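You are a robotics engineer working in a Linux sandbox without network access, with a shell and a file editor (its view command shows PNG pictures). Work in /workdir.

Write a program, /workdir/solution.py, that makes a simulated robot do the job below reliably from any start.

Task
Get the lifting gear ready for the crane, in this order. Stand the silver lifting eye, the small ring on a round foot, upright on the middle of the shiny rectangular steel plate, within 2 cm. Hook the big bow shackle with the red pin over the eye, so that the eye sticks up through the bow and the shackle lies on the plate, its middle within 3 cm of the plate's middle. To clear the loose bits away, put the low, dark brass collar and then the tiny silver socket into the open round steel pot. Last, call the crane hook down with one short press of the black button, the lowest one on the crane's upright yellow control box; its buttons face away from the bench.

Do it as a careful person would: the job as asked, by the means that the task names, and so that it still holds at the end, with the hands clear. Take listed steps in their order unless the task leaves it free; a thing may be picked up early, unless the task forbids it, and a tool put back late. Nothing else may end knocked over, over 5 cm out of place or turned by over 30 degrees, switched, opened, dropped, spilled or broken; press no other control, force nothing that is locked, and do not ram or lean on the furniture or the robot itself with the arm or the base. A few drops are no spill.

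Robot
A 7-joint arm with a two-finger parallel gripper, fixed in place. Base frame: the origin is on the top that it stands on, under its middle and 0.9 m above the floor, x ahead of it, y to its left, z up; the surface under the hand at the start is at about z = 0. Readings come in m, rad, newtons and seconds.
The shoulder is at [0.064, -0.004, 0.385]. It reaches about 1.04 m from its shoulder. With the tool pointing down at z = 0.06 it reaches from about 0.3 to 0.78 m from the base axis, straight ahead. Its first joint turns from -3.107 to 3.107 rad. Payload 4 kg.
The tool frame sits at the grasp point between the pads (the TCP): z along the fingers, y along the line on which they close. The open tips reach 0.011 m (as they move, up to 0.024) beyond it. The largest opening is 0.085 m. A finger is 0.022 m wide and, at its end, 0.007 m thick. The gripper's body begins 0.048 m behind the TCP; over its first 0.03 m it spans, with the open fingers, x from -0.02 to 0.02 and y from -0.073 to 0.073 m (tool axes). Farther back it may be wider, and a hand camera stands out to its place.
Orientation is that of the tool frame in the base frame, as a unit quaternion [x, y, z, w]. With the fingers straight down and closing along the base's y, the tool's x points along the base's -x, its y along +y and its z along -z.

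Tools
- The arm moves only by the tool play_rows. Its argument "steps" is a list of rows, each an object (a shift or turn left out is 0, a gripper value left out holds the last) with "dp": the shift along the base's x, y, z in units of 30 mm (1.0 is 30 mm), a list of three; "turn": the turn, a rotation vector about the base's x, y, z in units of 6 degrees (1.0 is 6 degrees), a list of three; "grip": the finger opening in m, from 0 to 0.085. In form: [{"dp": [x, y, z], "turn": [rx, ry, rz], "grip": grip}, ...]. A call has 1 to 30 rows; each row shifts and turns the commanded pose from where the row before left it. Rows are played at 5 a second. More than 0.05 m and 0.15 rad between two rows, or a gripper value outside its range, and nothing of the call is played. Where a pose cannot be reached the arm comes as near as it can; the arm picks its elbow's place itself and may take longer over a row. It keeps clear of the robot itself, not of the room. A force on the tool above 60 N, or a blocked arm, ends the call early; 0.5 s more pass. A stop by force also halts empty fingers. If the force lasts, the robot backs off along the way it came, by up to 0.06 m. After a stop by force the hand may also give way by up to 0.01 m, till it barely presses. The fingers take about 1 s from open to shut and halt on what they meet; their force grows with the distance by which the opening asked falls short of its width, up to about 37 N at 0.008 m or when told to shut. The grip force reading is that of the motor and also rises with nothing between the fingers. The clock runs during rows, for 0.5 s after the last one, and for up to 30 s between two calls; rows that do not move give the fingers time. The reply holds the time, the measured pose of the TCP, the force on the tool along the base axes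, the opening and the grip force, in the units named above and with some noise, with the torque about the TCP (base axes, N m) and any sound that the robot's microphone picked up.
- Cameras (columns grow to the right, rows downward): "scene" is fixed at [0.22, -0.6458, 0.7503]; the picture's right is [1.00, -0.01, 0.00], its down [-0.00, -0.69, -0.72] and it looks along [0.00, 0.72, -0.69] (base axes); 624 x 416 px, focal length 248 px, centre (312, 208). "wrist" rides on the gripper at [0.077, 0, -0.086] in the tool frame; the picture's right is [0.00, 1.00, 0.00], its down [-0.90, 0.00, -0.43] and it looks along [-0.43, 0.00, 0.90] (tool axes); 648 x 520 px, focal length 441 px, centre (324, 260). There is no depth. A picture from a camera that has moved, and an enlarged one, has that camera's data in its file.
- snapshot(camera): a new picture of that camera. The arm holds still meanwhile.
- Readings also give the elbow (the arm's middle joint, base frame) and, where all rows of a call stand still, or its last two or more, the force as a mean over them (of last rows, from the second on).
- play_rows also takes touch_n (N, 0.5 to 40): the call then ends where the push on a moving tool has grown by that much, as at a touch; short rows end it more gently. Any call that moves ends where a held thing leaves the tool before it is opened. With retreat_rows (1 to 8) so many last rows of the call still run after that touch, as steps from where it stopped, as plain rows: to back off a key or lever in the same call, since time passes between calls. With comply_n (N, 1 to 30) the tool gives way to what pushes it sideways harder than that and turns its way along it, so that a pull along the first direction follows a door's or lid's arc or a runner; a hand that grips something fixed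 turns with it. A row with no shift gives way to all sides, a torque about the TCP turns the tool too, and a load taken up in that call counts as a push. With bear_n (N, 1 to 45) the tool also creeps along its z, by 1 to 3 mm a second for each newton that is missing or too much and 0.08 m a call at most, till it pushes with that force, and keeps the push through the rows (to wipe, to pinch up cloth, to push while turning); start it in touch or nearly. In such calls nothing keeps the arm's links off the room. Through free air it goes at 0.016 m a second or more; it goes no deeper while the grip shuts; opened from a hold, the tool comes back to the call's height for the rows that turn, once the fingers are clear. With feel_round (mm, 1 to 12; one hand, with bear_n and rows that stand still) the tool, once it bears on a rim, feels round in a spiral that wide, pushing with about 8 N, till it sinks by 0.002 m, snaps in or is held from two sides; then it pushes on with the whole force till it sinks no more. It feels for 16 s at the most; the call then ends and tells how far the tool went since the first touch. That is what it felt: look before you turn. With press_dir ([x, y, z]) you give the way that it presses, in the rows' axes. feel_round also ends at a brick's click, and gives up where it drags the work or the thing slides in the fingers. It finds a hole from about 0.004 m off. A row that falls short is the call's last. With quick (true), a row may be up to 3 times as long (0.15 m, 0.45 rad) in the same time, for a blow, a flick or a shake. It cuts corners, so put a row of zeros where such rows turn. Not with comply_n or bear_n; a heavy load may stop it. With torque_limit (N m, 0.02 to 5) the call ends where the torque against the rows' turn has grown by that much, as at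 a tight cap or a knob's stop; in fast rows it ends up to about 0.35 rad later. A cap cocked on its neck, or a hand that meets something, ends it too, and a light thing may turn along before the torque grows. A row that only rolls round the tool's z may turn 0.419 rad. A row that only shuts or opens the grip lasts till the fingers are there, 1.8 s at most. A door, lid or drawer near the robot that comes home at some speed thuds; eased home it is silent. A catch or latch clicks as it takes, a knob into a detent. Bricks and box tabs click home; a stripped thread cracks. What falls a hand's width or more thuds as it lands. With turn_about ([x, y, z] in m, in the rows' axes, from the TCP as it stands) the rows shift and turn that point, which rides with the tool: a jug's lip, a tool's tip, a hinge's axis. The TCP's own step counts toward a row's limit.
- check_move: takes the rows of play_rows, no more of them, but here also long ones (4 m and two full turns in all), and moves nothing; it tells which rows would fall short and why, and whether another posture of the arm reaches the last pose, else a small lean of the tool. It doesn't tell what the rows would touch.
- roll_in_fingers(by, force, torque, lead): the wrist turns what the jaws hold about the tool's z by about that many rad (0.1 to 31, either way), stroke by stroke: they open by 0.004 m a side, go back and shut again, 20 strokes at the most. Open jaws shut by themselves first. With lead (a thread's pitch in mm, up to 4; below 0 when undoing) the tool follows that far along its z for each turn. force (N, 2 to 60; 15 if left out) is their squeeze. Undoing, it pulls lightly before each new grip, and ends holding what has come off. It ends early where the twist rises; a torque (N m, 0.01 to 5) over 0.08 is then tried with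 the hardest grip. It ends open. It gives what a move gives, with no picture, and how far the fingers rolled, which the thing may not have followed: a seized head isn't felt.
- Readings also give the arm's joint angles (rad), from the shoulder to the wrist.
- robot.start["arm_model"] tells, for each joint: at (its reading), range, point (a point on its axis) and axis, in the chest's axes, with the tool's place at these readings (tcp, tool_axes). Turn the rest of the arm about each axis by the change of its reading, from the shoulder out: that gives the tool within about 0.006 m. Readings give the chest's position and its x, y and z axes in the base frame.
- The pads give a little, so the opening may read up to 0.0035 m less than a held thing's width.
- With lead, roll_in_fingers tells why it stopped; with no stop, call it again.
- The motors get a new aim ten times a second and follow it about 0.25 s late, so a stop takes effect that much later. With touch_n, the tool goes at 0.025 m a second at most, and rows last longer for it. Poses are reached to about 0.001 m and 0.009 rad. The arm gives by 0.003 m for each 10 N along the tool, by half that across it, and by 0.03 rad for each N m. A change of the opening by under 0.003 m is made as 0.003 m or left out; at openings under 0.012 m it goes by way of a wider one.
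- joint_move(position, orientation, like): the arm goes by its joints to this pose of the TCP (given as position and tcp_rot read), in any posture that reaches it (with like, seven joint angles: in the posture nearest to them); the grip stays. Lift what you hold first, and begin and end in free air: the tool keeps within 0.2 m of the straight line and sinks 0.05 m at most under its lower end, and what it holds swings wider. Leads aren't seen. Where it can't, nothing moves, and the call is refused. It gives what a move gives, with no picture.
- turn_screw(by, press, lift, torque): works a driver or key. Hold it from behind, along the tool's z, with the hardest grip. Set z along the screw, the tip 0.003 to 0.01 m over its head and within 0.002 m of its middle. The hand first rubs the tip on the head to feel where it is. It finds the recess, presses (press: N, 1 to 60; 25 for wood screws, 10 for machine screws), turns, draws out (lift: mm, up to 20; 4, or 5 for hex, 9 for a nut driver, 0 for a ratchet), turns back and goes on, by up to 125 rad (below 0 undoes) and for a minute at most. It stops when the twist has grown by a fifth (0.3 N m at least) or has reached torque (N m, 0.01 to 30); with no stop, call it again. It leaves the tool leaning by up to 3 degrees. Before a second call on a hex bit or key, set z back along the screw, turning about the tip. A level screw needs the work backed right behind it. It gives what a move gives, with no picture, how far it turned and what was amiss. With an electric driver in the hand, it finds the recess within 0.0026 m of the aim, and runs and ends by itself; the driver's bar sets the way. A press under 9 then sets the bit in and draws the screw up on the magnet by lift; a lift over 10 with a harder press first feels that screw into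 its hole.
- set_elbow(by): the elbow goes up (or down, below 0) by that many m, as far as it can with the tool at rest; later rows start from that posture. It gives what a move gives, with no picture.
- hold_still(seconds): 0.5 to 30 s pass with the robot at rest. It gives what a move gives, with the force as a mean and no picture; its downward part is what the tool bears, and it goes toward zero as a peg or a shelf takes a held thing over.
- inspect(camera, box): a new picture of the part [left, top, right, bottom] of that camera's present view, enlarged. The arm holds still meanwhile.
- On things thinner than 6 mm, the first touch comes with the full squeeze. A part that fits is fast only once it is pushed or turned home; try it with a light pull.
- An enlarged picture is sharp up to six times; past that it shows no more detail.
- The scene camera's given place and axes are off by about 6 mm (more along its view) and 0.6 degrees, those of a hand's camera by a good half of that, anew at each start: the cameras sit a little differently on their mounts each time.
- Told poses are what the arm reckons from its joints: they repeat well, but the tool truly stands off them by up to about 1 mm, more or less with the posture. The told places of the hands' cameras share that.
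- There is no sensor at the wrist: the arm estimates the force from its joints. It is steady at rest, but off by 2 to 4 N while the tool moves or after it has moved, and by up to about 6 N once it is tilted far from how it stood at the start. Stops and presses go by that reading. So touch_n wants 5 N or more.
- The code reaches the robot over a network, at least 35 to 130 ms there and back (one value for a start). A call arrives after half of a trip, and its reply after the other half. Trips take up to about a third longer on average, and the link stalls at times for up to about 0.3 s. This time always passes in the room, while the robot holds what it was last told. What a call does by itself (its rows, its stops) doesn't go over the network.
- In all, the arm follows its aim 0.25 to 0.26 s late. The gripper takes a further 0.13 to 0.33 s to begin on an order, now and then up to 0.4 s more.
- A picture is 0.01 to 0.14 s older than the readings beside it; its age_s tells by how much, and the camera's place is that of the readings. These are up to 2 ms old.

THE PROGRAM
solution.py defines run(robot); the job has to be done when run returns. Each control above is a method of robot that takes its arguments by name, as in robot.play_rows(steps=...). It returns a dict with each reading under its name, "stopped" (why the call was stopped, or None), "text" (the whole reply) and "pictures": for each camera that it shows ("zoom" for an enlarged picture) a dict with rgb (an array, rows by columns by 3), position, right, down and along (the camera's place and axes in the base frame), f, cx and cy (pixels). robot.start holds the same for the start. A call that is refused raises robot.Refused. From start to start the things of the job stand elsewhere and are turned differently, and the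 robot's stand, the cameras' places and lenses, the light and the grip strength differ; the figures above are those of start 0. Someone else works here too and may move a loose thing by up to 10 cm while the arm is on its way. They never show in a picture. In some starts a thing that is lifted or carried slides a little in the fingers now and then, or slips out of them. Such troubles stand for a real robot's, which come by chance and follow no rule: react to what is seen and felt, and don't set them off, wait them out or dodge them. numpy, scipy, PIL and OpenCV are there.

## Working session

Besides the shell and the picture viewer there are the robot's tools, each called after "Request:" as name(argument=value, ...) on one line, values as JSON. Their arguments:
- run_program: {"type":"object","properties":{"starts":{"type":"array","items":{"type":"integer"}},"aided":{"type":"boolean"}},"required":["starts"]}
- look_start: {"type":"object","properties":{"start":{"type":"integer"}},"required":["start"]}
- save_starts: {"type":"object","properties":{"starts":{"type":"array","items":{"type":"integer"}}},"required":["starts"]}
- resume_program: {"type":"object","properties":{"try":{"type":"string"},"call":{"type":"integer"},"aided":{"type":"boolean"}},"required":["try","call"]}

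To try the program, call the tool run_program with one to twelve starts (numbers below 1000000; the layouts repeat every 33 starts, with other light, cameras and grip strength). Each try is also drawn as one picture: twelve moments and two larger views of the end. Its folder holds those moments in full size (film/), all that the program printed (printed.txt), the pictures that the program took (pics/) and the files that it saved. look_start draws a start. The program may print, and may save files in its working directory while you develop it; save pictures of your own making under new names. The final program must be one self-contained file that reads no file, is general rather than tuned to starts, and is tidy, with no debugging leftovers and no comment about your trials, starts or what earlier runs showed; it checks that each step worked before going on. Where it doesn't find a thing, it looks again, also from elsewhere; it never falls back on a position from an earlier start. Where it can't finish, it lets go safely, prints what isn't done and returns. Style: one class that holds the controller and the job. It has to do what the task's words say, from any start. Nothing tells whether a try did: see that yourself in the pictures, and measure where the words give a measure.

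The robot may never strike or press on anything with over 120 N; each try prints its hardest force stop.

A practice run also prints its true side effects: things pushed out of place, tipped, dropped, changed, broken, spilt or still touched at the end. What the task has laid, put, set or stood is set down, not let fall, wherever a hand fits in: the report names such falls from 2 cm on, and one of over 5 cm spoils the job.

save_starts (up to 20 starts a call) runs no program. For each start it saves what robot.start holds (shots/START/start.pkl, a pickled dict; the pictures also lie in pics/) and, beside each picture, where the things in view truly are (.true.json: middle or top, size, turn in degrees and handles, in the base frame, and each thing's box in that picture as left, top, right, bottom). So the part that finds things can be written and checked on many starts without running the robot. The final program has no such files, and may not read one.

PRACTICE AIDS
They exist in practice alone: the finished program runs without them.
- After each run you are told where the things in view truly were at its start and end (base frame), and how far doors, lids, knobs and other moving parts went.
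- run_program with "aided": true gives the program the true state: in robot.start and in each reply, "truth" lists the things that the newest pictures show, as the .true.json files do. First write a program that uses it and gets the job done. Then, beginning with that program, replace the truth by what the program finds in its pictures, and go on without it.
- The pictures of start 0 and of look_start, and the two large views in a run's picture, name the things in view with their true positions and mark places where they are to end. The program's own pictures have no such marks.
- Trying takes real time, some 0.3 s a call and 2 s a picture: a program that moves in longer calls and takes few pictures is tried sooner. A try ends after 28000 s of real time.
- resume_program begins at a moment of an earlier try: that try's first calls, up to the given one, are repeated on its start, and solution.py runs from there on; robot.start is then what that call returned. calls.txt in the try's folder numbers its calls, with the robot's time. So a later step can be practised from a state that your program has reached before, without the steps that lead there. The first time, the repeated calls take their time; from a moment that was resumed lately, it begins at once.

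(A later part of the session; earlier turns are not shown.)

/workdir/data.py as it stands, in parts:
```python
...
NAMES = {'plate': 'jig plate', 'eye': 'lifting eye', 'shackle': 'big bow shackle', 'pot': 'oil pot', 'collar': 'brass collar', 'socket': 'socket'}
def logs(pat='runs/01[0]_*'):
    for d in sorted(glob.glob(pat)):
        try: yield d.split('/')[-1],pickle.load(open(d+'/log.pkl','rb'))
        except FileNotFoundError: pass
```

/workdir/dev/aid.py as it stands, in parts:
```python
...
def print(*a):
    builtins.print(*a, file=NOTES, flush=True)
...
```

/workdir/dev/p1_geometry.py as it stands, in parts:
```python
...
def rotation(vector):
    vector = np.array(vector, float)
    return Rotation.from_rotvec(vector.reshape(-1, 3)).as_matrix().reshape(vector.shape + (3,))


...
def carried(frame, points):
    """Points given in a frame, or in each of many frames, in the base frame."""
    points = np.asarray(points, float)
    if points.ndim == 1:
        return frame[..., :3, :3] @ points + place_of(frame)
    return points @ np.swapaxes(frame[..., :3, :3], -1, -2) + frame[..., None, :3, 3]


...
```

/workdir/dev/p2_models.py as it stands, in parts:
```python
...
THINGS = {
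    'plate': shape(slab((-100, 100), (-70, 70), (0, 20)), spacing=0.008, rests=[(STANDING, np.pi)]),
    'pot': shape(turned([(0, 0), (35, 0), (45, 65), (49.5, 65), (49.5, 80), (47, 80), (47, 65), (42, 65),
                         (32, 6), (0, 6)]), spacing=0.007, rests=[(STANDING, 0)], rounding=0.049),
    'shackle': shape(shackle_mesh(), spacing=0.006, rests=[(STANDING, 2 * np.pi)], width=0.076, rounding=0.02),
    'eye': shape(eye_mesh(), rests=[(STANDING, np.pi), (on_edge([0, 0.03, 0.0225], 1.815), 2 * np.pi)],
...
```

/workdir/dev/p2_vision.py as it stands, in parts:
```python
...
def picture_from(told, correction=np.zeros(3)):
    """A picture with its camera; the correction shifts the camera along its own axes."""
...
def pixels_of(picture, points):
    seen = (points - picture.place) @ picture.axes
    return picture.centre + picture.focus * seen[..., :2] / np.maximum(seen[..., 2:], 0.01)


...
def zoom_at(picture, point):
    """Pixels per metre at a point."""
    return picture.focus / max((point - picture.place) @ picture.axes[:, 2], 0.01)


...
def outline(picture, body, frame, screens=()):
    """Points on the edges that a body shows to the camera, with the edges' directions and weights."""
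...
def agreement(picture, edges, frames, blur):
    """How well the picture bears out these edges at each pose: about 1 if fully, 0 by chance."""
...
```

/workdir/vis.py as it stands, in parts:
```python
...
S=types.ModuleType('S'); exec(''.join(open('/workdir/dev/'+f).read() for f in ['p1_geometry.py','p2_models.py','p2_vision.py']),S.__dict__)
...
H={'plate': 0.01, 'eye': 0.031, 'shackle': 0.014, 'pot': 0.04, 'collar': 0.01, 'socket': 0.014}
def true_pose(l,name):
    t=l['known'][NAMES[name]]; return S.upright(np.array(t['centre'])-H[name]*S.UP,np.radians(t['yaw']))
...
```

```bash
cd /workdir; cat dev/p3_job.py dev/p4_steps.py
```

```text
class LiftingGearJob:
    """The controller and the job."""

    def __init__(self, robot):
        self.robot = robot
        self.hand = self.reply = None
        self.things = {}
        self.box = None
        self.random = np.random.default_rng(0)
        self.load = np.zeros((0, 4))
        told = {key: np.array(value) for key, value in robot.start['arm_model'].items()}
        self.arm = SimpleNamespace(angles=told['at'], limits=told['range'].T, points=told['point'], axes=told['axis'],
                                   hand=pose(told['tcp'], told['tool_axes'].T), chest=robot.start['chest position'])
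        self.take_in(robot.start)

    # ------------------------------------------------------------ moving

    def take_in(self, reply):
        self.reply = reply
        self.hand = pose(reply['position'], Rotation.from_quat(reply['tcp_rot']).as_matrix())
        return reply

    @property
    def opening(self):
        return self.reply['opening']

    def grip(self, opening):
        self.take_in(self.robot.play_rows(steps=[{'grip': float(opening)}]))

    def follow(self, hands, **options):
        """Plays one row to each pose; returns why that stopped early, or None."""
        hands = np.concatenate([[self.hand], hands])
        shifts = np.diff(place_of(hands), axis=0) / ROW_SHIFT
        axes = Rotation.from_matrix(hands[:, :3, :3])
        turns = (axes[1:] * axes[:-1].inv()).as_rotvec() / ROW_TURN
        rows = [{'dp': shift.tolist(), 'turn': turn.tolist()} for shift, turn in zip(shifts, turns)]
        for first in range(0, len(rows), ROWS_PER_CALL):
            self.take_in(self.robot.play_rows(steps=rows[first:first + ROWS_PER_CALL], **options))
            if self.reply['stopped']:
                return self.reply['stopped']
        return None

    def slide(self, *goals, step=0.02, **options):
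        """Moves in straight lines from goal to goal."""
        hands, start = [], self.hand
        for goal in goals:
            shift = place_of(goal) - place_of(start)
            turn = Rotation.from_matrix(goal[:3, :3] @ start[:3, :3].T).as_rotvec()
            count = int(max(length(shift) / step, length(turn) / 0.08)) + 1
            share = np.linspace(0, 1, count + 1)[1:, None]
            hands.extend(pose(place_of(start) + share * shift, rotation(share * turn) @ start[:3, :3]))
            start = goal
        return self.follow(np.array(hands), **options)

    def obstacles(self, skip):
        base = np.eye(4)
        blocks = [block(base, (-0.103, 0.133), (-0.133, 0.228), (0.05, 0.106)),
                  block(base, (-0.07, 0.13), (-0.12, 0.12), (0, 0.1), 0.09),
                  block(base, (0.005, 0.115), (-0.055, 0.055), (0, 0.44), 0.055),
                  block(base, (-0.1, -0.02), (0.11, 0.19), (0, 1.5), 0.04)]
        if self.box is not None:
            blocks += [block(self.box, *extents) for name, extents in CRANE.items() if name not in skip]
        for name, frame in self.things.items():
            if name not in skip:
                blocks.append(block(frame, *THINGS[name].bulk))
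        return blocks + self.clutter()

    def strain(self, hands, angles, places, opening, skip=(), margin=0.02):
        """For each pose: how far it is out of reach or in collision, and how crowded it is."""
        balls = np.vstack([hand_balls(opening), self.load])
        shoulder, elbow, wrist = (places[..., joint, None, :] for joint in (1, 3, 5))
        shares = np.array([[0], [0.25], [0.5], [0.75]])
        points = np.concatenate([carried(hands, balls[:, :3]), elbow + shares * (wrist - elbow),
                                 elbow + 0.7 * shares[1:] * (shoulder - elbow)], -2)
        radii = np.concatenate([balls[:, 3], np.full(7, ARM_RADIUS)])
        span = length(place_of(hands) - WRIST_TO_TCP * hands[..., :3, 2] - SHOULDER)
        allowed = np.clip(angles, self.arm.limits[0] + JOINT_MARGINS, self.arm.limits[1] - JOINT_MARGINS)
        excess = abs(span - np.clip(span, *WRIST_SPAN)) + 0.1 * abs(angles - allowed).sum(-1)
        excess += np.maximum(0.001 - (points[..., 2] - radii).min(-1), 0)
        crowding = np.zeros_like(excess)
        for obstacle in self.obstacles(skip):
            room = (obstacle(points) - radii).min(-1)
            excess += np.maximum(0.002 - room, 0)
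            crowding += np.maximum(1 - room / margin, 0) ** 2
        return excess, crowding

    def present(self):
        """The hand's pose in polar form, its twist counted as the wrist is wound, and the joint angles."""
        polar, angles = to_polar(self.hand), np.array(self.reply['joint angles'])
        wound = angles[2] * np.cos(angles[3]) + angles[4] * np.cos(angles[5]) + angles[6]
        polar[3] = wound + wrapped(polar[3] - wound)
        return polar, angles

    def choose(self, hands_for, low, high, wish, opening, skip=(), margin=0.02):
        """The best of a family of moves, or None; hands_for(parameters) lists the poses of each move."""
        start, start_angles = self.present()

        def rate(parameters):
            hands = hands_for(parameters)
            first = to_polar(hands[:, 0])
            way = np.concatenate([between(start, first, 10), hands], 1)
            angles, places = postures(self.arm, np.tile(start_angles, (len(hands), 1)), way)
            excess, crowding = self.strain(hands, angles[:, 10:], places[:, 10:], opening, skip, margin)
            effort = 0.25 * length((first - start) * POLAR_WEIGHTS)
            return 2000 * excess.max(-1) + crowding.max(-1) + effort + wish(parameters, hands), excess.max()

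        best = search(lambda parameters: rate(parameters)[0], low, high)[None]
        return hands_for(best)[0] if rate(best)[1] < 0.001 else None

    def route(self, goal):
        """Corners, in polar form, of a clear way to a pose; None if none is found."""
        random = self.random
        (start, angles), end = self.present(), to_polar(goal)
        angles = angles[None]
        stuck = self.strain(self.hand[None], angles, arm_at(self.arm, angles)[0], self.opening)[0][0]

        def legs(starts, ends, angles, pardon):
            hands = between(starts, ends, 24)
            angles, places = postures(self.arm, angles, hands)
            excess, crowding = self.strain(hands, angles, places, self.opening, margin=0.04)
            burden = 1 + 6 * crowding.mean(-1)
            if len(self.load):
                height = carried(hands, self.load[:, :3])[..., 2].min(-1)
                burden += (6 * height + 300 * np.maximum(CARRY_HEIGHT - height, 0)).mean(-1)
            cost = (length((ends - starts) * POLAR_WEIGHTS) + 0.02) * burden
            clear = (excess.max(-1) < pardon + 0.0015) & (excess[:, -1] < 0.0015)
            return np.where(clear, cost, np.inf), angles[:, -1]

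        ways, costs = start[None, None], np.zeros(1)
        best, least = [start, end], legs(start[None], end[None], angles, stuck)[0][0]
        if least < 1.3 * length((end - start) * POLAR_WEIGHTS) + 0.05:
            return best
        for corners in range(1, 10):
            parents = random.integers(len(ways), size=160)
            last = ways[parents, -1]
            scatter = random.normal(size=last.shape) * random.uniform(0.2, 1, (len(last), 1)) ** 2
            fresh = last + random.uniform(0, 1, (len(last), 1)) * (end - last) + scatter * POLAR_SCATTER
            if corners > 1 or not np.isfinite(least):
                fresh[::2, 1:] = random.uniform(*TUCKED, (len(last) // 2, 5))
                fresh[::2, 0] += random.normal(size=len(last) // 2) * 0.3
            cost, reached = legs(last, fresh, angles[parents], stuck if ways.shape[1] == 1 else 0)
            keep = np.isfinite(cost)
            if not keep.any():
                continue
            ways = np.concatenate([ways[parents], fresh[:, None]], 1)[keep]
            costs, angles = (costs[parents] + cost)[keep], reached[keep]
            totals = costs + legs(ways[:, -1], end[None], angles, 0)[0]
            if totals.min() < least:
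                best, least = [*ways[totals.argmin()], end], totals.min()
            if least < 2 * length((end - start) * POLAR_WEIGHTS) + 0.4 * corners:
                break
        return best if np.isfinite(least) else None

    def travel(self, goal):
        """Goes to a pose in free air; tells whether the hand arrived."""
        corners = self.route(goal)
        if corners is None:
            self.note('travel', 'NO ROUTE', 9.0, goal)
            return False
        hands = np.concatenate([[self.hand]] + [between(*leg, 200) for leg in zip(corners, corners[1:])])
        axes = Rotation.from_matrix(hands[:, :3, :3])
        shift, turn = (0.02, 0.09) if len(self.load) else (0.035, 0.125)
        strides = np.maximum(length(np.diff(place_of(hands), axis=0)) / shift,
                             (axes[1:] * axes[:-1].inv()).magnitude() / turn)
        covered = np.cumsum(strides)
        paces = np.concatenate([[0.4], np.ones(int(covered[-1]) + 1), [0.4]]).cumsum()
        marks = np.searchsorted(covered, paces / paces[-1] * covered[-1] - 1e-9)
        stopped = self.follow(hands[1:][marks])
        self.note('travel', stopped, float(len(corners)), goal)
        return not stopped and length(place_of(self.hand) - place_of(goal)) < 0.015

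    # ------------------------------------------------------------ looking

    def view(self, spot, distance, sight=-UP, skip=(), weight=4):
        """Brings the hand's camera to look at a spot, as nearly along sight as is safe."""
        ray = CAMERA_AXES @ unit(np.array([0, -0.1, 1]))

        def hands_for(parameters):
            axes = hand_axes(*parameters.T[:3])
            return pose(spot - (axes @ (CAMERA_PLACE + parameters[:, 3:] * ray)[..., None])[..., 0], axes)[:, None]

        def wish(parameters, hands):
            return (weight * (1 - hands[:, 0, :3, :3] @ ray @ sight) + abs(parameters[:, 3] / distance - 1)
                    + 0.2 * (parameters[:, 1:3] ** 2).sum(-1))

        hands = self.choose(hands_for, [-4, -1.1, -1.1, 0.8 * distance], [4, 1.1, 1.1, 1.3 * distance],
                            wish, self.opening, skip, margin=0.05)
        return hands is not None and self.travel(hands[0])

    # ------------------------------------------------------------ taking and setting down

    def plan_grasp(self, name):
        """The pose to look from, the poses on the way in and the grasp itself."""
        frame, width = self.things[name], THINGS[name].width
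        opening = min(OPEN, width + 0.026)
        if name == 'shackle':
            spot, point = carried(frame, [-0.02, 0, 0.0165]), np.zeros(3)
            sides, play = [yaw_of(frame)], (0.02, 0.3, 0.06)
        elif name == 'eye':
            spot, point = carried(frame, [0, 0, 0.05]), np.array([0, 0, 0.002])
            sides, play = yaw_of(frame) + np.array([0, np.pi]), (0.02, 0.6, 0.04)
        else:
            spot = carried(frame, [0, 0, THINGS[name].bulk[2][1] - 0.005])
            point, sides, play = np.array([0, 0, tip_depth(width) - 0.004]), [0], (4, 0.7, 0.04)

        def hands_for(parameters):
            side = np.array(sides)[(parameters[:, 3] * len(sides)).astype(int)] + parameters[:, 0]
            axes = hand_axes(side, parameters[:, 1], parameters[:, 2])
            grasp = pose(spot - axes @ point, axes)
            back = -axes[..., 2] * 0.3 + 0.7 * UP
            return np.stack([shifted(grasp, back * rise) for rise in (0.095, 0.05, 0)], 1)

        def wish(parameters, hands):
            lean = 30 if name == 'shackle' else 2
            aside = 0 if len(sides) == 1 and name != 'shackle' else 100 * parameters[:, 0] ** 2
            return lean * parameters[:, 1] ** 2 + 100 * parameters[:, 2] ** 2 + aside

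        hands, possible = self.choose(hands_for, [*-np.array(play), 0], [*play, 0.999], wish, opening, [name])
        return hands, opening, possible

    def pick(self, name):
        """Takes a thing up; returns its pose in the hand, or None."""
        for _ in range(4):
            planned_for = self.things[name]
            hands, opening, possible = self.plan_grasp(name)
            self.note('grasp plan', name, possible, hands[-1])
            if not possible:
                return None
            self.grip(OPEN)
            self.travel(hands[0])
            if not self.see(name, 'hover'):
                self.seek(name)
            elif gap(planned_for, self.things[name]) < 0.012:
                break
        else:
            return None
        frame = self.things[name]
        turn = wrapped(yaw_of(frame) - yaw_of(planned_for), THINGS[name].period) if THINGS[name].period else 0
        over, near, grasp = upright(place_of(frame), turn) @ pose(-place_of(planned_for)) @ hands
        self.grip(opening)
        if name == 'shackle':
            aside = -0.008 * frame[:3, 0]
            self.slide(shifted(near, aside))
            stopped = self.slide(shifted(grasp, aside), grasp, touch_n=10)
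        else:
            self.slide(near)
            stopped = self.slide(grasp, touch_n=10)
        self.grip(0)
        self.note('gripped', name, stopped, grasp)
        if abs(self.opening - THINGS[name].width) > 0.005:
            self.grip(opening)
            self.slide(over)
            return None
        held = np.linalg.inv(self.hand) @ frame
        del self.things[name]
        self.load = np.column_stack([carried(held, THINGS[name].hull), np.full(len(THINGS[name].hull), 0.002)])
        if self.slide(near, over, step=0.012) or not self.holds(name):
            return None
        return held

    def holds(self, name):
        return abs(self.opening - THINGS[name].width) < 0.006

    def let_go(self, opening, *way_out):
        self.grip(opening)
        self.load = np.zeros((0, 4))
        self.slide(*way_out)

    def lower(self, goal, weight=0.0, beyond=0.006):
        """Lowers the load toward a pose till it rests; returns how far above that pose it did."""
        self.slide(shifted(goal, 0.012 * UP), step=0.008, touch_n=7 + weight)
        if not self.reply['stopped']:
            self.slide(shifted(goal, -beyond * UP), step=0.002, touch_n=7 + weight)
        return self.hand[2, 3] - goal[2, 3]

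    def plan_setting(self, held, goals, play, skip, rise, opening, spot=np.zeros(3)):
        """Poses over and at one of the goals for the load, which may be turned and leant a little."""
        def hands_for(parameters):
            goal = goals[(parameters[:, 3] * len(goals)).astype(int)]
            there = goal @ pose(spot, rotation(parameters[:, :3])) @ pose(-spot) @ np.linalg.inv(held)
            return np.stack([shifted(there, height * UP) for height in (rise, rise / 2, 0)], 1)

        def wish(parameters, hands):
            return 60 * (parameters[:, :2] ** 2).sum(-1) + 3 * parameters[:, 2] ** 2

        return self.choose(hands_for, [*-np.array(play), 0], [*play, 0.999], wish, opening, skip)

    # ------------------------------------------------------------ the steps of the job

    def stand_eye(self):
        self.look_at('plate')
        held = self.pick('eye')
        if held is None:
            return
        for _ in range(3):
            plate = self.things['plate']
            goals = plate @ upright([0, 0, PLATE_TOP], [0, np.pi])
            hands, possible = self.plan_setting(held, goals, (0.1, 0.1, 0.2), ['plate'], 0.07, 0.04)
            self.note('eye plan', possible, hands[-1])
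            if self.travel(hands[0], 0.03) or not self.holds('eye'):
                return
            self.see('plate', 'holding')
            if gap(plate, self.things['plate']) < 0.008:
                break
        self.note('lowered', self.lower(hands[-1]))
        self.things['eye'] = self.hand @ held
        self.let_go(0.045, hands[0])

    def hook_shackle(self):
        self.look_at('eye')
        held = self.pick('shackle')
        if held is None:
            return
        self.see('shackle', 'inhand'); self.things.pop('shackle', None)
        spot = np.array([0.013, 0, 0])
        for _ in range(3):
            eye, plate = self.things['eye'], self.things['plate']
            goals = upright(place_of(eye), yaw_of(plate) + np.array([0, np.pi])) @ pose(-spot)
            hands, possible = self.plan_setting(held, goals, (0.06, 0.2, 0.25), ['plate', 'eye'], 0.095, OPEN, spot)
            self.note('shackle plan', possible, hands[-1])
            self.slide(shifted(self.hand, (hands[0][2, 3] - self.hand[2, 3]) * UP), step=0.012)
            if self.travel(hands[0], 0.02) or not self.holds('shackle'):
                return
            self.see('eye', 'holding')
            if gap(eye, self.things['eye']) < 0.003:
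                break
        self.slide(shifted(hands[-1], 0.06 * UP), step=0.01)
        self.see('eye', 'holding2')
        self.note('lowered', self.lower(hands[-1], weight=8))
        self.see('eye', 'holding3')
        self.things['shackle'] = self.hand @ held
        self.let_go(OPEN, hands[0])

    def plan_release(self, name, held):
        """Poses on the way into the pot, ending where the load is as low as the hand can bring it."""
        middle, opening = place_of(self.things['pot']), self.opening + 0.006
        balls = np.vstack([hand_balls(opening), self.load])
        centre = carried(held, [0, 0, THINGS[name].bulk[2][1] / 2])

        def hands_for(parameters):
            axes = hand_axes(*parameters.T[:3])
            there = pose(middle + parameters[:, 3:] - axes @ centre, axes)
            back = -axes[..., 2]
            return np.stack([shifted(there, back * out + UP * up)
                             for out, up in ((0.06, 0.06), (0.06, 0), (0.03, 0), (0.012, 0), (0, 0))], 1)

        def wish(parameters, hands):
            points = carried(hands, balls[:, :3]) - middle
            section = np.stack([length(points[..., :2]) - 0.033, points[..., 2]], -1)
            wall = np.array([0.013, 0.078])
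            nearest = np.clip(section @ wall / (wall @ wall), 0, 1)[..., None] * wall
            room = (length(section - nearest) - 0.003 - balls[:, 3]).min((1, 2))
            fall = points[:, -1, -len(self.load):, 2].min(-1) - 0.008
            cost = 3000 * np.maximum(0.002 - room, 0) + 150 * abs(fall) + 0.5 * (parameters[:, 1:3] ** 2).sum(-1)
            if name == 'socket' and 'collar' in self.things:
                apart = length(middle[:2] + parameters[:, 3:5] - place_of(self.things['collar'])[:2])
                cost = cost + 80 * np.maximum(0.03 - apart, 0)
            return cost

        return self.choose(hands_for, [-4, -0.7, -0.7, -0.02, -0.02, 0.015], [4, 0.7, 0.7, 0.02, 0.02, 0.06],
                           wish, opening, ['pot', 'collar', 'socket'])

    def put_in_pot(self, name):
        self.look_at('pot')
        held = self.pick(name)
        if held is None:
            return
        for _ in range(3):
            pot = self.things['pot']
            hands, possible = self.plan_release(name, held)
            self.note('release plan', possible, hands[-1], np.round(place_of(hands[-1] @ held) - place_of(pot), 3))
            if self.travel(hands[0], 0.03) or not self.holds(name):
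                return
            self.see('pot', 'holding')
            if gap(pot, self.things['pot']) < 0.008:
                break
        hands = shifted(hands, place_of(self.things['pot']) - place_of(pot))
        self.slide(hands[1], step=0.012)
        stopped = self.slide(hands[-1], step=0.005, touch_n=6)
        self.note('in pot', stopped, hands[-1])
        self.things[name] = self.hand @ held
        self.let_go(self.opening + 0.006, hands[1], hands[0])

    def plan_press(self):
        inward, spot = self.box[:3, 1], carried(self.box, BUTTON)

        def hands_for(parameters):
            axes = hand_axes(*parameters.T)
            corner = np.clip(3 * inward @ axes, -1, 1) * [0.009, 0.005, 0] + [0, 0, 0.0225]
            touching = pose(spot - (axes @ corner[..., None])[..., 0], axes)
            return np.stack([shifted(touching, -inward * out - axes[..., 2] * back)
                             for out, back in ((0.04, 0.05), (0.01, 0), (-0.003, 0))], 1)

        def wish(parameters, hands):
            return -3 * hands[:, 0, :3, 2] @ inward + 0.3 * hands[:, 0, :3, 0] @ inward

        side = bearing(-inward)
        return self.choose(hands_for, [side - 2, -1.3, -1.3], [side + 2, 1.3, 1.3], wish, 0, ['button', 'box'])

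    def call_hook(self):
        self.grip(0)
        hands, possible = self.plan_press()
        self.note('press plan', possible, hands[-1], np.round(hands[-1][:3, 2] @ self.box[:3, :3], 2))
        before = self.hand
        self.travel(hands[0])
        self.see_button()
        self.slide(hands[1], step=0.012)
        inward = self.box[:3, 1]
        push = [shifted(self.hand, inward * depth) for depth in (0.005, 0.01, 0.015, 0.02, 0.005, -0.01)]
        self.follow(np.array(push), touch_n=15, retreat_rows=2)
        self.note('pressed', self.reply.get('heard'), self.reply['stopped'])
        self.slide(hands[0])
        self.after_press(before)

    def run(self):
        self.find_box()
        self.survey()
        for name, step in (('eye', self.stand_eye), ('shackle', self.hook_shackle),
                           ('collar', lambda: self.put_in_pot('collar')), ('socket', lambda: self.put_in_pot('socket'))):
            for _ in range(3):
                step()
                if len(self.load):
                    self.note('LOST', name)
                    self.load = np.zeros((0, 4))
                    self.grip(OPEN)
                    self.robot.hold_still(seconds=1)
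                    self.seek(name)
                self.look_at(name)
                if self.done(name):
                    break
        self.call_hook()
```

```bash
cd /workdir; cat dev/aid.py vis.py data.py off.py
```

```text
import pickle, time, builtins
NOTES = open('notes.txt', 'w')
def print(*a):
    builtins.print(*a, file=NOTES, flush=True)
NAMES = {'plate': 'jig plate', 'eye': 'lifting eye', 'shackle': 'big bow shackle', 'pot': 'oil pot', 'collar': 'brass collar', 'socket': 'socket'}
def proj(pic, P):
    d = np.array(P) - pic['position']; z = d @ pic['along']
    return np.stack([pic['cx'] + pic['f'] * (d @ pic['right']) / z, pic['cy'] + pic['f'] * (d @ pic['down']) / z], -1)
class Aided(LiftingGearJob):
    def __init__(s, robot):
        s.truth = {}; s.log = []; s.lastnote = {}
        super().__init__(robot)
    def take_in(s, r):
        super().take_in(r); s.tr(r)
        if r.get('heard'): print('   heard', r['heard'], r['time'])
        return r
    def tr(s, r):
        for t in r.get('truth') or []:
            o = s.truth.get(t['name'])
            if o and t['name'] in NAMES.values() and not len(s.load) and np.linalg.norm(np.array(o['centre']) - t['centre']) > 0.015:
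                print('   MOVED', r.get('time'), t['name'], o['centre'], t['centre'], t.get('yaw'), t.get('tilt'))
            s.truth[t['name']] = t
    def note(s, *a):
        out = []
        for x in a:
            if isinstance(x, np.ndarray) and x.shape == (4, 4):
                err = length(place_of(x) - place_of(s.hand)); ang = Rotation.from_matrix(x[:3, :3] @ s.hand[:3, :3].T).magnitude()
                if a[0] == 'travel' and err < 0.003 and ang < 0.03 and not a[1] and a[2] < 3: return
                pl = to_polar(x); out.append('r%.2f z%.3f tw%.0f lean%.0f,%.0f off %.1fmm %.1fdeg' % (pl[1], pl[2], *np.degrees(pl[3:]), err * 1000, np.degrees(ang)))
            elif isinstance(x, float): out.append('%.4f' % x)
            else: out.append(str(x)[:70])
        print('%.0f' % s.reply['time'], *out, 'op', s.opening, 'Fz', s.reply['force'][2], 'q', np.round(s.reply['joint angles'], 1).tolist() if a[0] == 'travel' else '')
    def shot(s, tag, cam='wrist', box=None):
        r = s.robot.snapshot(camera=cam) if box is None else s.robot.inspect(camera=cam, box=[int(b) for b in box])
        s.tr(r); pic = list(r['pictures'].values())[0]
        s.log.append(dict(tag=tag, cam=cam, pic=pic, hand=s.hand, opening=s.opening, truth=r.get('truth'), known=dict(s.truth), box=s.box, time=s.reply['time']))
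        return pic, {t['name'] for t in r.get('truth') or []}
    def true_pose(s, name):
        t = s.truth[NAMES[name]]
        h = {'plate': 0.01, 'eye': 0.031, 'shackle': 0.014, 'pot': 0.04, 'collar': 0.01, 'socket': 0.014}[name]
        return upright(np.array(t['centre']) - h * UP, np.radians(t['yaw']))
    def zoom(s, tag, pic, name):
        c = np.array(s.truth[NAMES[name]]['centre']); q = proj(pic, c); d = (c - pic['position']) @ pic['along']
        w = max(54, (np.ptp(THINGS[name].mesh.reshape(-1, 3), axis=0).max() * 0.8 + 0.01) * pic['f'] / d)
        if w < 200:
            q = np.clip(q, [w * 1.246, w], [648 - w * 1.246, 520 - w])
            s.shot(tag + '_z_' + name, box=[q[0] - w * 1.246, q[1] - w, q[0] + w * 1.246, q[1] + w])
    def see(s, name, tag):
        pic, seen = s.shot(tag + '_' + name)
        if tag.startswith(('hold', 'inhand')):
            for n in ('eye', 'shackle', 'collar', 'socket'):
                if n not in s.things and NAMES[n] in seen:
                    t = s.truth[NAMES[n]]; print('    in hand', n, np.round((np.array(t['centre']) - place_of(s.hand)) @ s.hand[:3, :3] * 1000), 'tilt', t['tilt'], 'op', s.opening, 'gf', s.reply['grasp_force'])
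        if NAMES[name] not in seen: return False
        s.things[name] = s.true_pose(name)
        if tag != 'inhand': s.zoom(tag, pic, name)
        return True
    def seek(s, name):
        s.survey([name])
    def look_at(s, name):
        if name not in s.things: s.seek(name)
        s.view(place_of(s.things[name]) + 0.02 * UP, 0.33 if name == 'plate' else 0.27)
        if not s.see(name, 'look'): s.seek(name)
    def done(s, name):
        t = s.truth[NAMES[name]]; c = np.array(t['centre']); ref = np.array(s.truth[NAMES['plate' if name in ('eye', 'shackle') else 'pot']]['centre'])
        print('  == ', name, np.round((c - ref) * 1000), 'tilt', t['tilt'], 'yaw', t['yaw'])
        if name == 'shackle':
            print('  ==  eye in bow', np.round((np.array(s.truth['lifting eye']['centre']) - c) @ s.true_pose(name)[:3, :3] * 1000), s.truth['lifting eye']['tilt'])
        return length(c[:2] - ref[:2]) < 0.032
    def find_box(s):
        T = s.truth
        if 'big bow shackle' not in T: s.shot('scene', 'scene')
        a = np.radians(T['big bow shackle']['yaw'] + 90); u = level(a); v = level(a + np.pi / 2)
        for n, off in [('crane hoist down button', (0, 0)), ('crane hoist up button', (0, 0)), ('crane emergency stop', (0, -0.026)), ('dot marker mark button', (0.187, 0.499))]:
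            if n in T:
                o = np.array(T[n]['centre']) - off[0] * u - off[1] * v; o[2] = 0; break
        else:
            o = np.array(ORIGINS[tuple(np.round(s.robot.start['position'][:2], 2))] + [0.0])
        s.box = upright(o, a)
        sc = s.robot.start['pictures']['scene']; c = o + 0.03 * v + 0.2 * UP
        d = (c - sc['position']) @ sc['along']; w = 0.22 * sc['f'] / d; q = proj(sc, c)
        s.shot('box', 'scene', [max(0, q[0] - w * 1.5), max(0, q[1] - w), min(624, q[0] + w * 1.5), min(416, q[1] + w)])
    def clutter(s):
        if s.box is None: return []
        return [block(s.box, (0.14, 0.4), (0.44, 0.77), (0, 0.068)), block(s.box, (0.2, 0.34), (0.52, 0.76), (0, 0.4)), block(s.box, (-0.03, 0.05), (0.73, 0.81), (0, 0.07))]
    def survey(s, names=None):
        a = yaw_of(s.box)
        spots = [SHOULDER * [1, 1, 0] + r * level(a + np.radians(d)) for r, d in ((0.42, -32), (0.42, 0), (0.42, 25), (0.7, 3), (0.72, -17))]
        for k, spot in enumerate(spots):
            s.view(spot, 0.45)
            pic, seen = s.shot('survey%d' % k)
            for n in NAMES:
                if NAMES[n] in seen:
                    s.things[n] = s.true_pose(n)
                    if names is None and n in ('socket', 'eye', 'collar'): s.zoom('survey%d' % k, pic, n)
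            if names and all(NAMES[n] in seen for n in names): break
    def see_button(s):
        s.shot('button')
    def after_press(s, before):
        s.travel(before)
ORIGINS = {}
def run(robot):
    job = Aided(robot); t = time.process_time()
    try:
        job.run()
    finally:
        print('cpu', round(time.process_time() - t), 'time', job.reply['time'])
        pickle.dump(job.log, open('log.pkl', 'wb'))
import numpy as np,cv2,pickle,glob,time,types
S=types.ModuleType('S'); exec(''.join(open('/workdir/dev/'+f).read() for f in ['p1_geometry.py','p2_models.py','p2_vision.py']),S.__dict__)
from data import *
H={'plate': 0.01, 'eye': 0.031, 'shackle': 0.014, 'pot': 0.04, 'collar': 0.01, 'socket': 0.014}
def true_pose(l,name):
    t=l['known'][NAMES[name]]; return S.upright(np.array(t['centre'])-H[name]*S.UP,np.radians(t['yaw']))
def draw(pic,body,frame,im=None,col=(0,255,0),r=1):
    im=pic.rgb[:,:,::-1].copy() if im is None else im
    for p in S.pixels_of(pic,S.carried(frame,S.outline(pic,body,frame)[0])): cv2.circle(im,(int(p[0]*8),int(p[1]*8)),8*r,col,-1,cv2.LINE_AA,3)
    return im
def crop(pic,im,body,frame,out=450,m=0.62):
    c=S.carried(frame,body.middle); q=S.pixels_of(pic,c); w=body.size.max()*m*S.zoom_at(pic,c); k=out/2/w
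    M=np.array([[k,0,out/2-k*q[0]],[0,k,out/2-k*q[1]]]); res=cv2.warpAffine(im,M,(out,out),flags=cv2.INTER_CUBIC)
    for p in S.pixels_of(pic,S.carried(frame,S.outline(pic,body,frame)[0])):
        p=M@np.r_[p,1]; cv2.circle(res,(int(p[0]*8),int(p[1]*8)),9,(0,255,0),-1,cv2.LINE_AA,3)
    return res
import pickle,glob,numpy as np,cv2
from mont import mont
NAMES = {'plate': 'jig plate', 'eye': 'lifting eye', 'shackle': 'big bow shackle', 'pot': 'oil pot', 'collar': 'brass collar', 'socket': 'socket'}
def logs(pat='runs/01[0]_*'):
    for d in sorted(glob.glob(pat)):
        try: yield d.split('/')[-1],pickle.load(open(d+'/log.pkl','rb'))
        except FileNotFoundError: pass
import pickle,numpy as np,solution as S,time
from types import SimpleNamespace
def mock(st,l):
    start=pickle.load(open(f'shots/{st%33}/start.pkl','rb'))
    j=S.Aided(SimpleNamespace(start=start)); j.box=l['box']; j.truth=l['known']
    j.things={n:j.true_pose(n) for n in S.NAMES if S.NAMES[n] in j.truth}
    def follow(h,**k):
        q=np.array(j.reply['joint angles'])[None]; a,p=S.postures(j.arm,q,np.concatenate([h,h[-1:]])[None])
        j.trace=(h,a[0,:-1],p[0,:-1]); j.hand=h[-1]; j.reply=dict(j.reply,**{'joint angles':a[0,-1].tolist()})
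    j.follow=follow; j.note=lambda *a:None
    return j
```

```bash
cd /workdir; cat mont.py; python -c "
from data import *
for n,L in logs('runs/010_start1'):
    print([l['tag'] for l in L]); print(L[3]['truth'][:2]); print(list(L[-1]['known']))
ims=[]
for n,L in logs('runs/010_start[1-3]'):
    ims+= [l['pic']['rgb'][:,:,::-1] for l in L if l['tag'] in ('survey0','survey1','survey2','survey3')]
rows=[np.hstack([cv2.resize(i,(486,390),interpolation=cv2.INTER_AREA) for i in ims[k*4:k*4+4]]) for k in range(3)]
cv2.imwrite('view/a.png',np.vstack(rows))
"
```

```text
import sys,pickle,numpy as np,cv2
def mont(ims,cols):
    h=max(i.shape[0] for i in ims); w=max(i.shape[1] for i in ims)
    rows=(len(ims)+cols-1)//cols
    M=np.zeros((rows*h,cols*w,3),np.uint8)
    for k,i in enumerate(ims):
        M[(k//cols)*h:(k//cols)*h+i.shape[0],(k%cols)*w:(k%cols)*w+i.shape[1]]=i
    return M
if __name__=='__main__':
    cam=sys.argv[1]; out=sys.argv[2]; ids=[int(a) for a in sys.argv[3:]]
    ims=[]
    for i in ids:
        s=pickle.load(open(f'shots/{i}/start.pkl','rb'))
        im=s['pictures'][cam]['rgb'][:,:,::-1].copy()
        cv2.putText(im,str(i),(5,25),0,0.9,(0,255,255),2)
        ims.append(im)
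    cv2.imwrite(out,mont(ims,3))
['box', 'survey0', 'survey0_z_eye', 'survey0_z_collar', 'survey0_z_socket', 'survey1', 'survey1_z_eye', 'survey1_z_collar', 'survey1_z_socket', 'survey2', 'survey2_z_eye', 'survey2_z_collar', 'survey2_z_socket', 'survey3', 'survey3_z_eye', 'survey3_z_collar', 'survey3_z_socket', 'survey4', 'survey4_z_eye', 'survey4_z_collar', 'survey4_z_socket', 'look_plate', 'hover_eye', 'hover_z_eye', 'holding_plate', 'look_eye', 'look_z_eye', 'look_eye', 'look_z_eye', 'hover_shackle', 'inhand_shackle', 'holding_eye', 'holding_z_eye', 'holding2_eye', 'holding2_z_eye', 'holding3_eye', 'look_shackle', 'look_z_shackle', 'look_pot', 'look_z_pot', 'hover_collar', 'hover_z_collar', 'holding_pot', 'holding_z_pot', 'look_collar', 'look_z_collar', 'look_pot', 'look_z_pot', 'hover_socket', 'hover_z_socket', 'holding_pot', 'holding_z_pot', 'look_socket', 'look_z_socket', 'button']
[{'name': 'lifting eye', 'centre': [0.386, 0.181, 0.031], 'size': [0.05, 0.039, 0.062], 'yaw': 43.0, 'tilt': 0, 'foot_top_z': [0.0, 0.062]}, {'name': 'jig plate', 'centre': [0.184, -0.271, 0.01], 'size': [0.2, 0.14, 0.02], 'yaw': -85.0, 'tilt': 0, 'foot_top_z': [0.0, 0.02]}]
['lifting eye', 'jig plate', 'big bow shackle', 'brass collar', 'oil pot', 'socket', 'crane hoist down button', 'dot marker mark button', 'dot marker stylus', 'micrometer', 'crane hoist up button', 'crane emergency stop', 'paste tin', 'dot marker power switch', 'wire brush', 'sponge', 'hand file', 'main bench gauge drawer', 'main bench drill drawer', 'data plate']
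```

View /workdir/view/a.png

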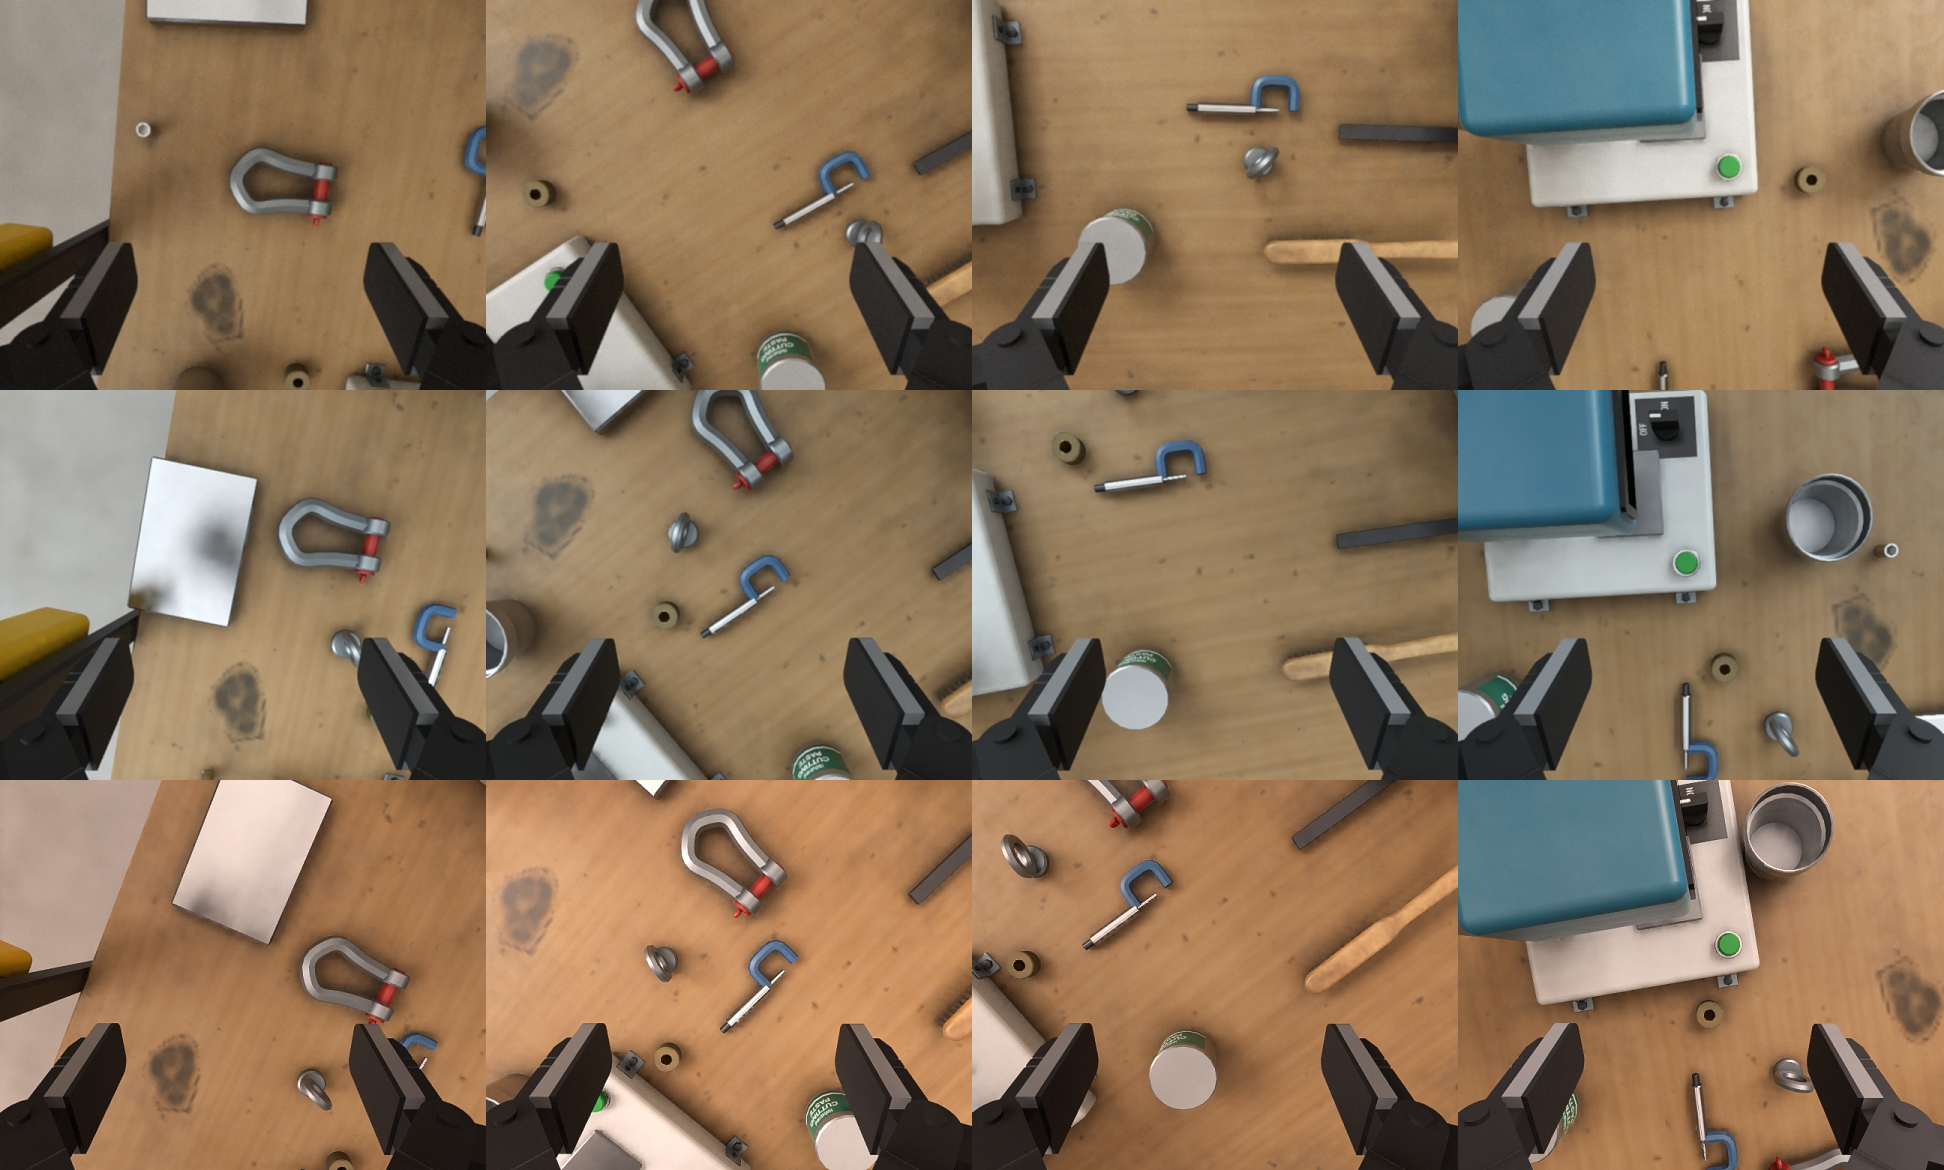

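```bash
cd /workdir; cat > calib.py <<'E'
from vis import *
from scipy.optimize import minimize
def corrected(l,c):
    p=l.setdefault('P',None) or S.picture_from(l['pic']); l['P']=p
    if 'A' not in l: l['A']=(p.place.copy(),p.axes.copy())
    R=l['hand'][:3,:3]
    p.place=l['A'][0]+R@c[:3]; p.axes=S.rotation(R@c[3:])@l['A'][1]
    return p
def items(L,names=NAMES):
    out=[]
    for l in L:
        if l['cam']!='wrist' or not l['tag'].startswith(('survey','look','hover')): continue
        seen={t['name']:t for t in l['truth']}
        for n in names:
            if NAMES[n] in seen and seen[NAMES[n]]['tilt']<4 and seen[NAMES[n]]['centre'][2]<H[n]+0.003:
                p=corrected(l,np.zeros(6)); f=true_pose(l,n); q=S.pixels_of(p,S.carried(f,S.THINGS[n].hull))
                zoomed='_z_' in l['tag']
                if zoomed and not l['tag'].endswith(n): continue
                if not zoomed and (n in('socket','collar','eye') or q[:,1].max()>320): continue
                if (q>0).all() and (q<p.size).all(): out.append((l,n,f))
    return out
if __name__=='__main__':
    res={}
    for name,L in logs():
        it=items(L); c=np.zeros(6)
        for blur in (0.003,0.0015,0.0008):
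            E=[S.outline(corrected(l,c),S.THINGS[n],f) for l,n,f in it]
            def cost(x):
                return -np.mean([S.agreement(corrected(l,x*[1e-3,1e-3,1e-3,3e-3,3e-3,3e-3]),e,f,max(1,blur*S.zoom_at(l['P'],f[:3,3]))) for (l,n,f),e in zip(it,E)])
            r=minimize(cost,c/[1e-3,1e-3,1e-3,3e-3,3e-3,3e-3],method='BFGS',options=dict(eps=0.15,maxiter=25)); c=r.x*[1e-3,1e-3,1e-3,3e-3,3e-3,3e-3]
        res[name]=c; print(name,len(it),np.round(c[:3]*1000,1),np.round(np.degrees(c[3:]),2),round(r.fun,3))
    pickle.dump(res,open('calib.pkl','wb'))
E
time python calib.py
```

```text
010_start0 27 [ 3.3  0.6 -1.7] [-0.21  0.24 -0.41] -0.715
010_start1 17 [-1.  -3.1 -3.5] [-0.15 -0.11  0.23] -0.694
010_start10 23 [ 4.8 -0.9 -3.4] [-0.1   0.14 -0.23] -0.77
010_start12 23 [5.1 0.6 2.5] [-0.03 -0.26  0.36] -0.746
010_start13 19 [-1.8 -3.6 -1.5] [-0.44 -0.08 -0.03] -0.755
010_start2 23 [ 1.2 -1.5 -2.2] [-0.11 -0.07 -0.01] -0.714
010_start3 24 [-2.  -0.4 -4. ] [-0.25  0.16  0.01] -0.682
010_start4 28 [ 4.8 -2.7 -4.3] [ 0.24 -0.16  0.11] -0.721
010_start5 19 [ 5.5 -1.1 -6.6] [ 0.01 -0.02 -0.43] -0.676
010_start7 21 [0.4 1.5 0.9] [0.12 0.08 0.2 ] -0.709
010_start8 14 [ 3.7 -0.3 -3.5] [-0.28 -0.37 -0.6 ] -0.608
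010_start9 22 [ 1.1 -3.7  2.9] [-0.36 -0.34 -0.42] -0.7
real	0m28.039s
user	0m27.342s
sys	0m0.868s
```

```bash
cd /workdir; cat > t1.py <<'E'
from calib import *
C=pickle.load(open('calib.pkl','rb'))
ims=[]
for name,L in logs('runs/010_start[23]'):
    l=[l for l in L if l['tag']=='survey2'][0]; p=corrected(l,C[name])
    im=p.rgb[:,:,::-1].copy(); im=(255*(im/255)**0.6).astype(np.uint8)
    big=cv2.resize(im[300:520],None,fx=3,fy=3,interpolation=cv2.INTER_CUBIC)
    for q in S.pixels_of(p,S.carried(l['hand'],S.outline(p,S.PADS,l['hand'])[0])): cv2.circle(big,(int((q[0]+.5)*3),int((q[1]-300+.5)*3)),2,(0,255,0),-1)
    ims.append(big); print(l['opening'])
cv2.imwrite('view/a.png',np.vstack(ims))
E
python t1.py
```

```text
0.0853
0.0851
```

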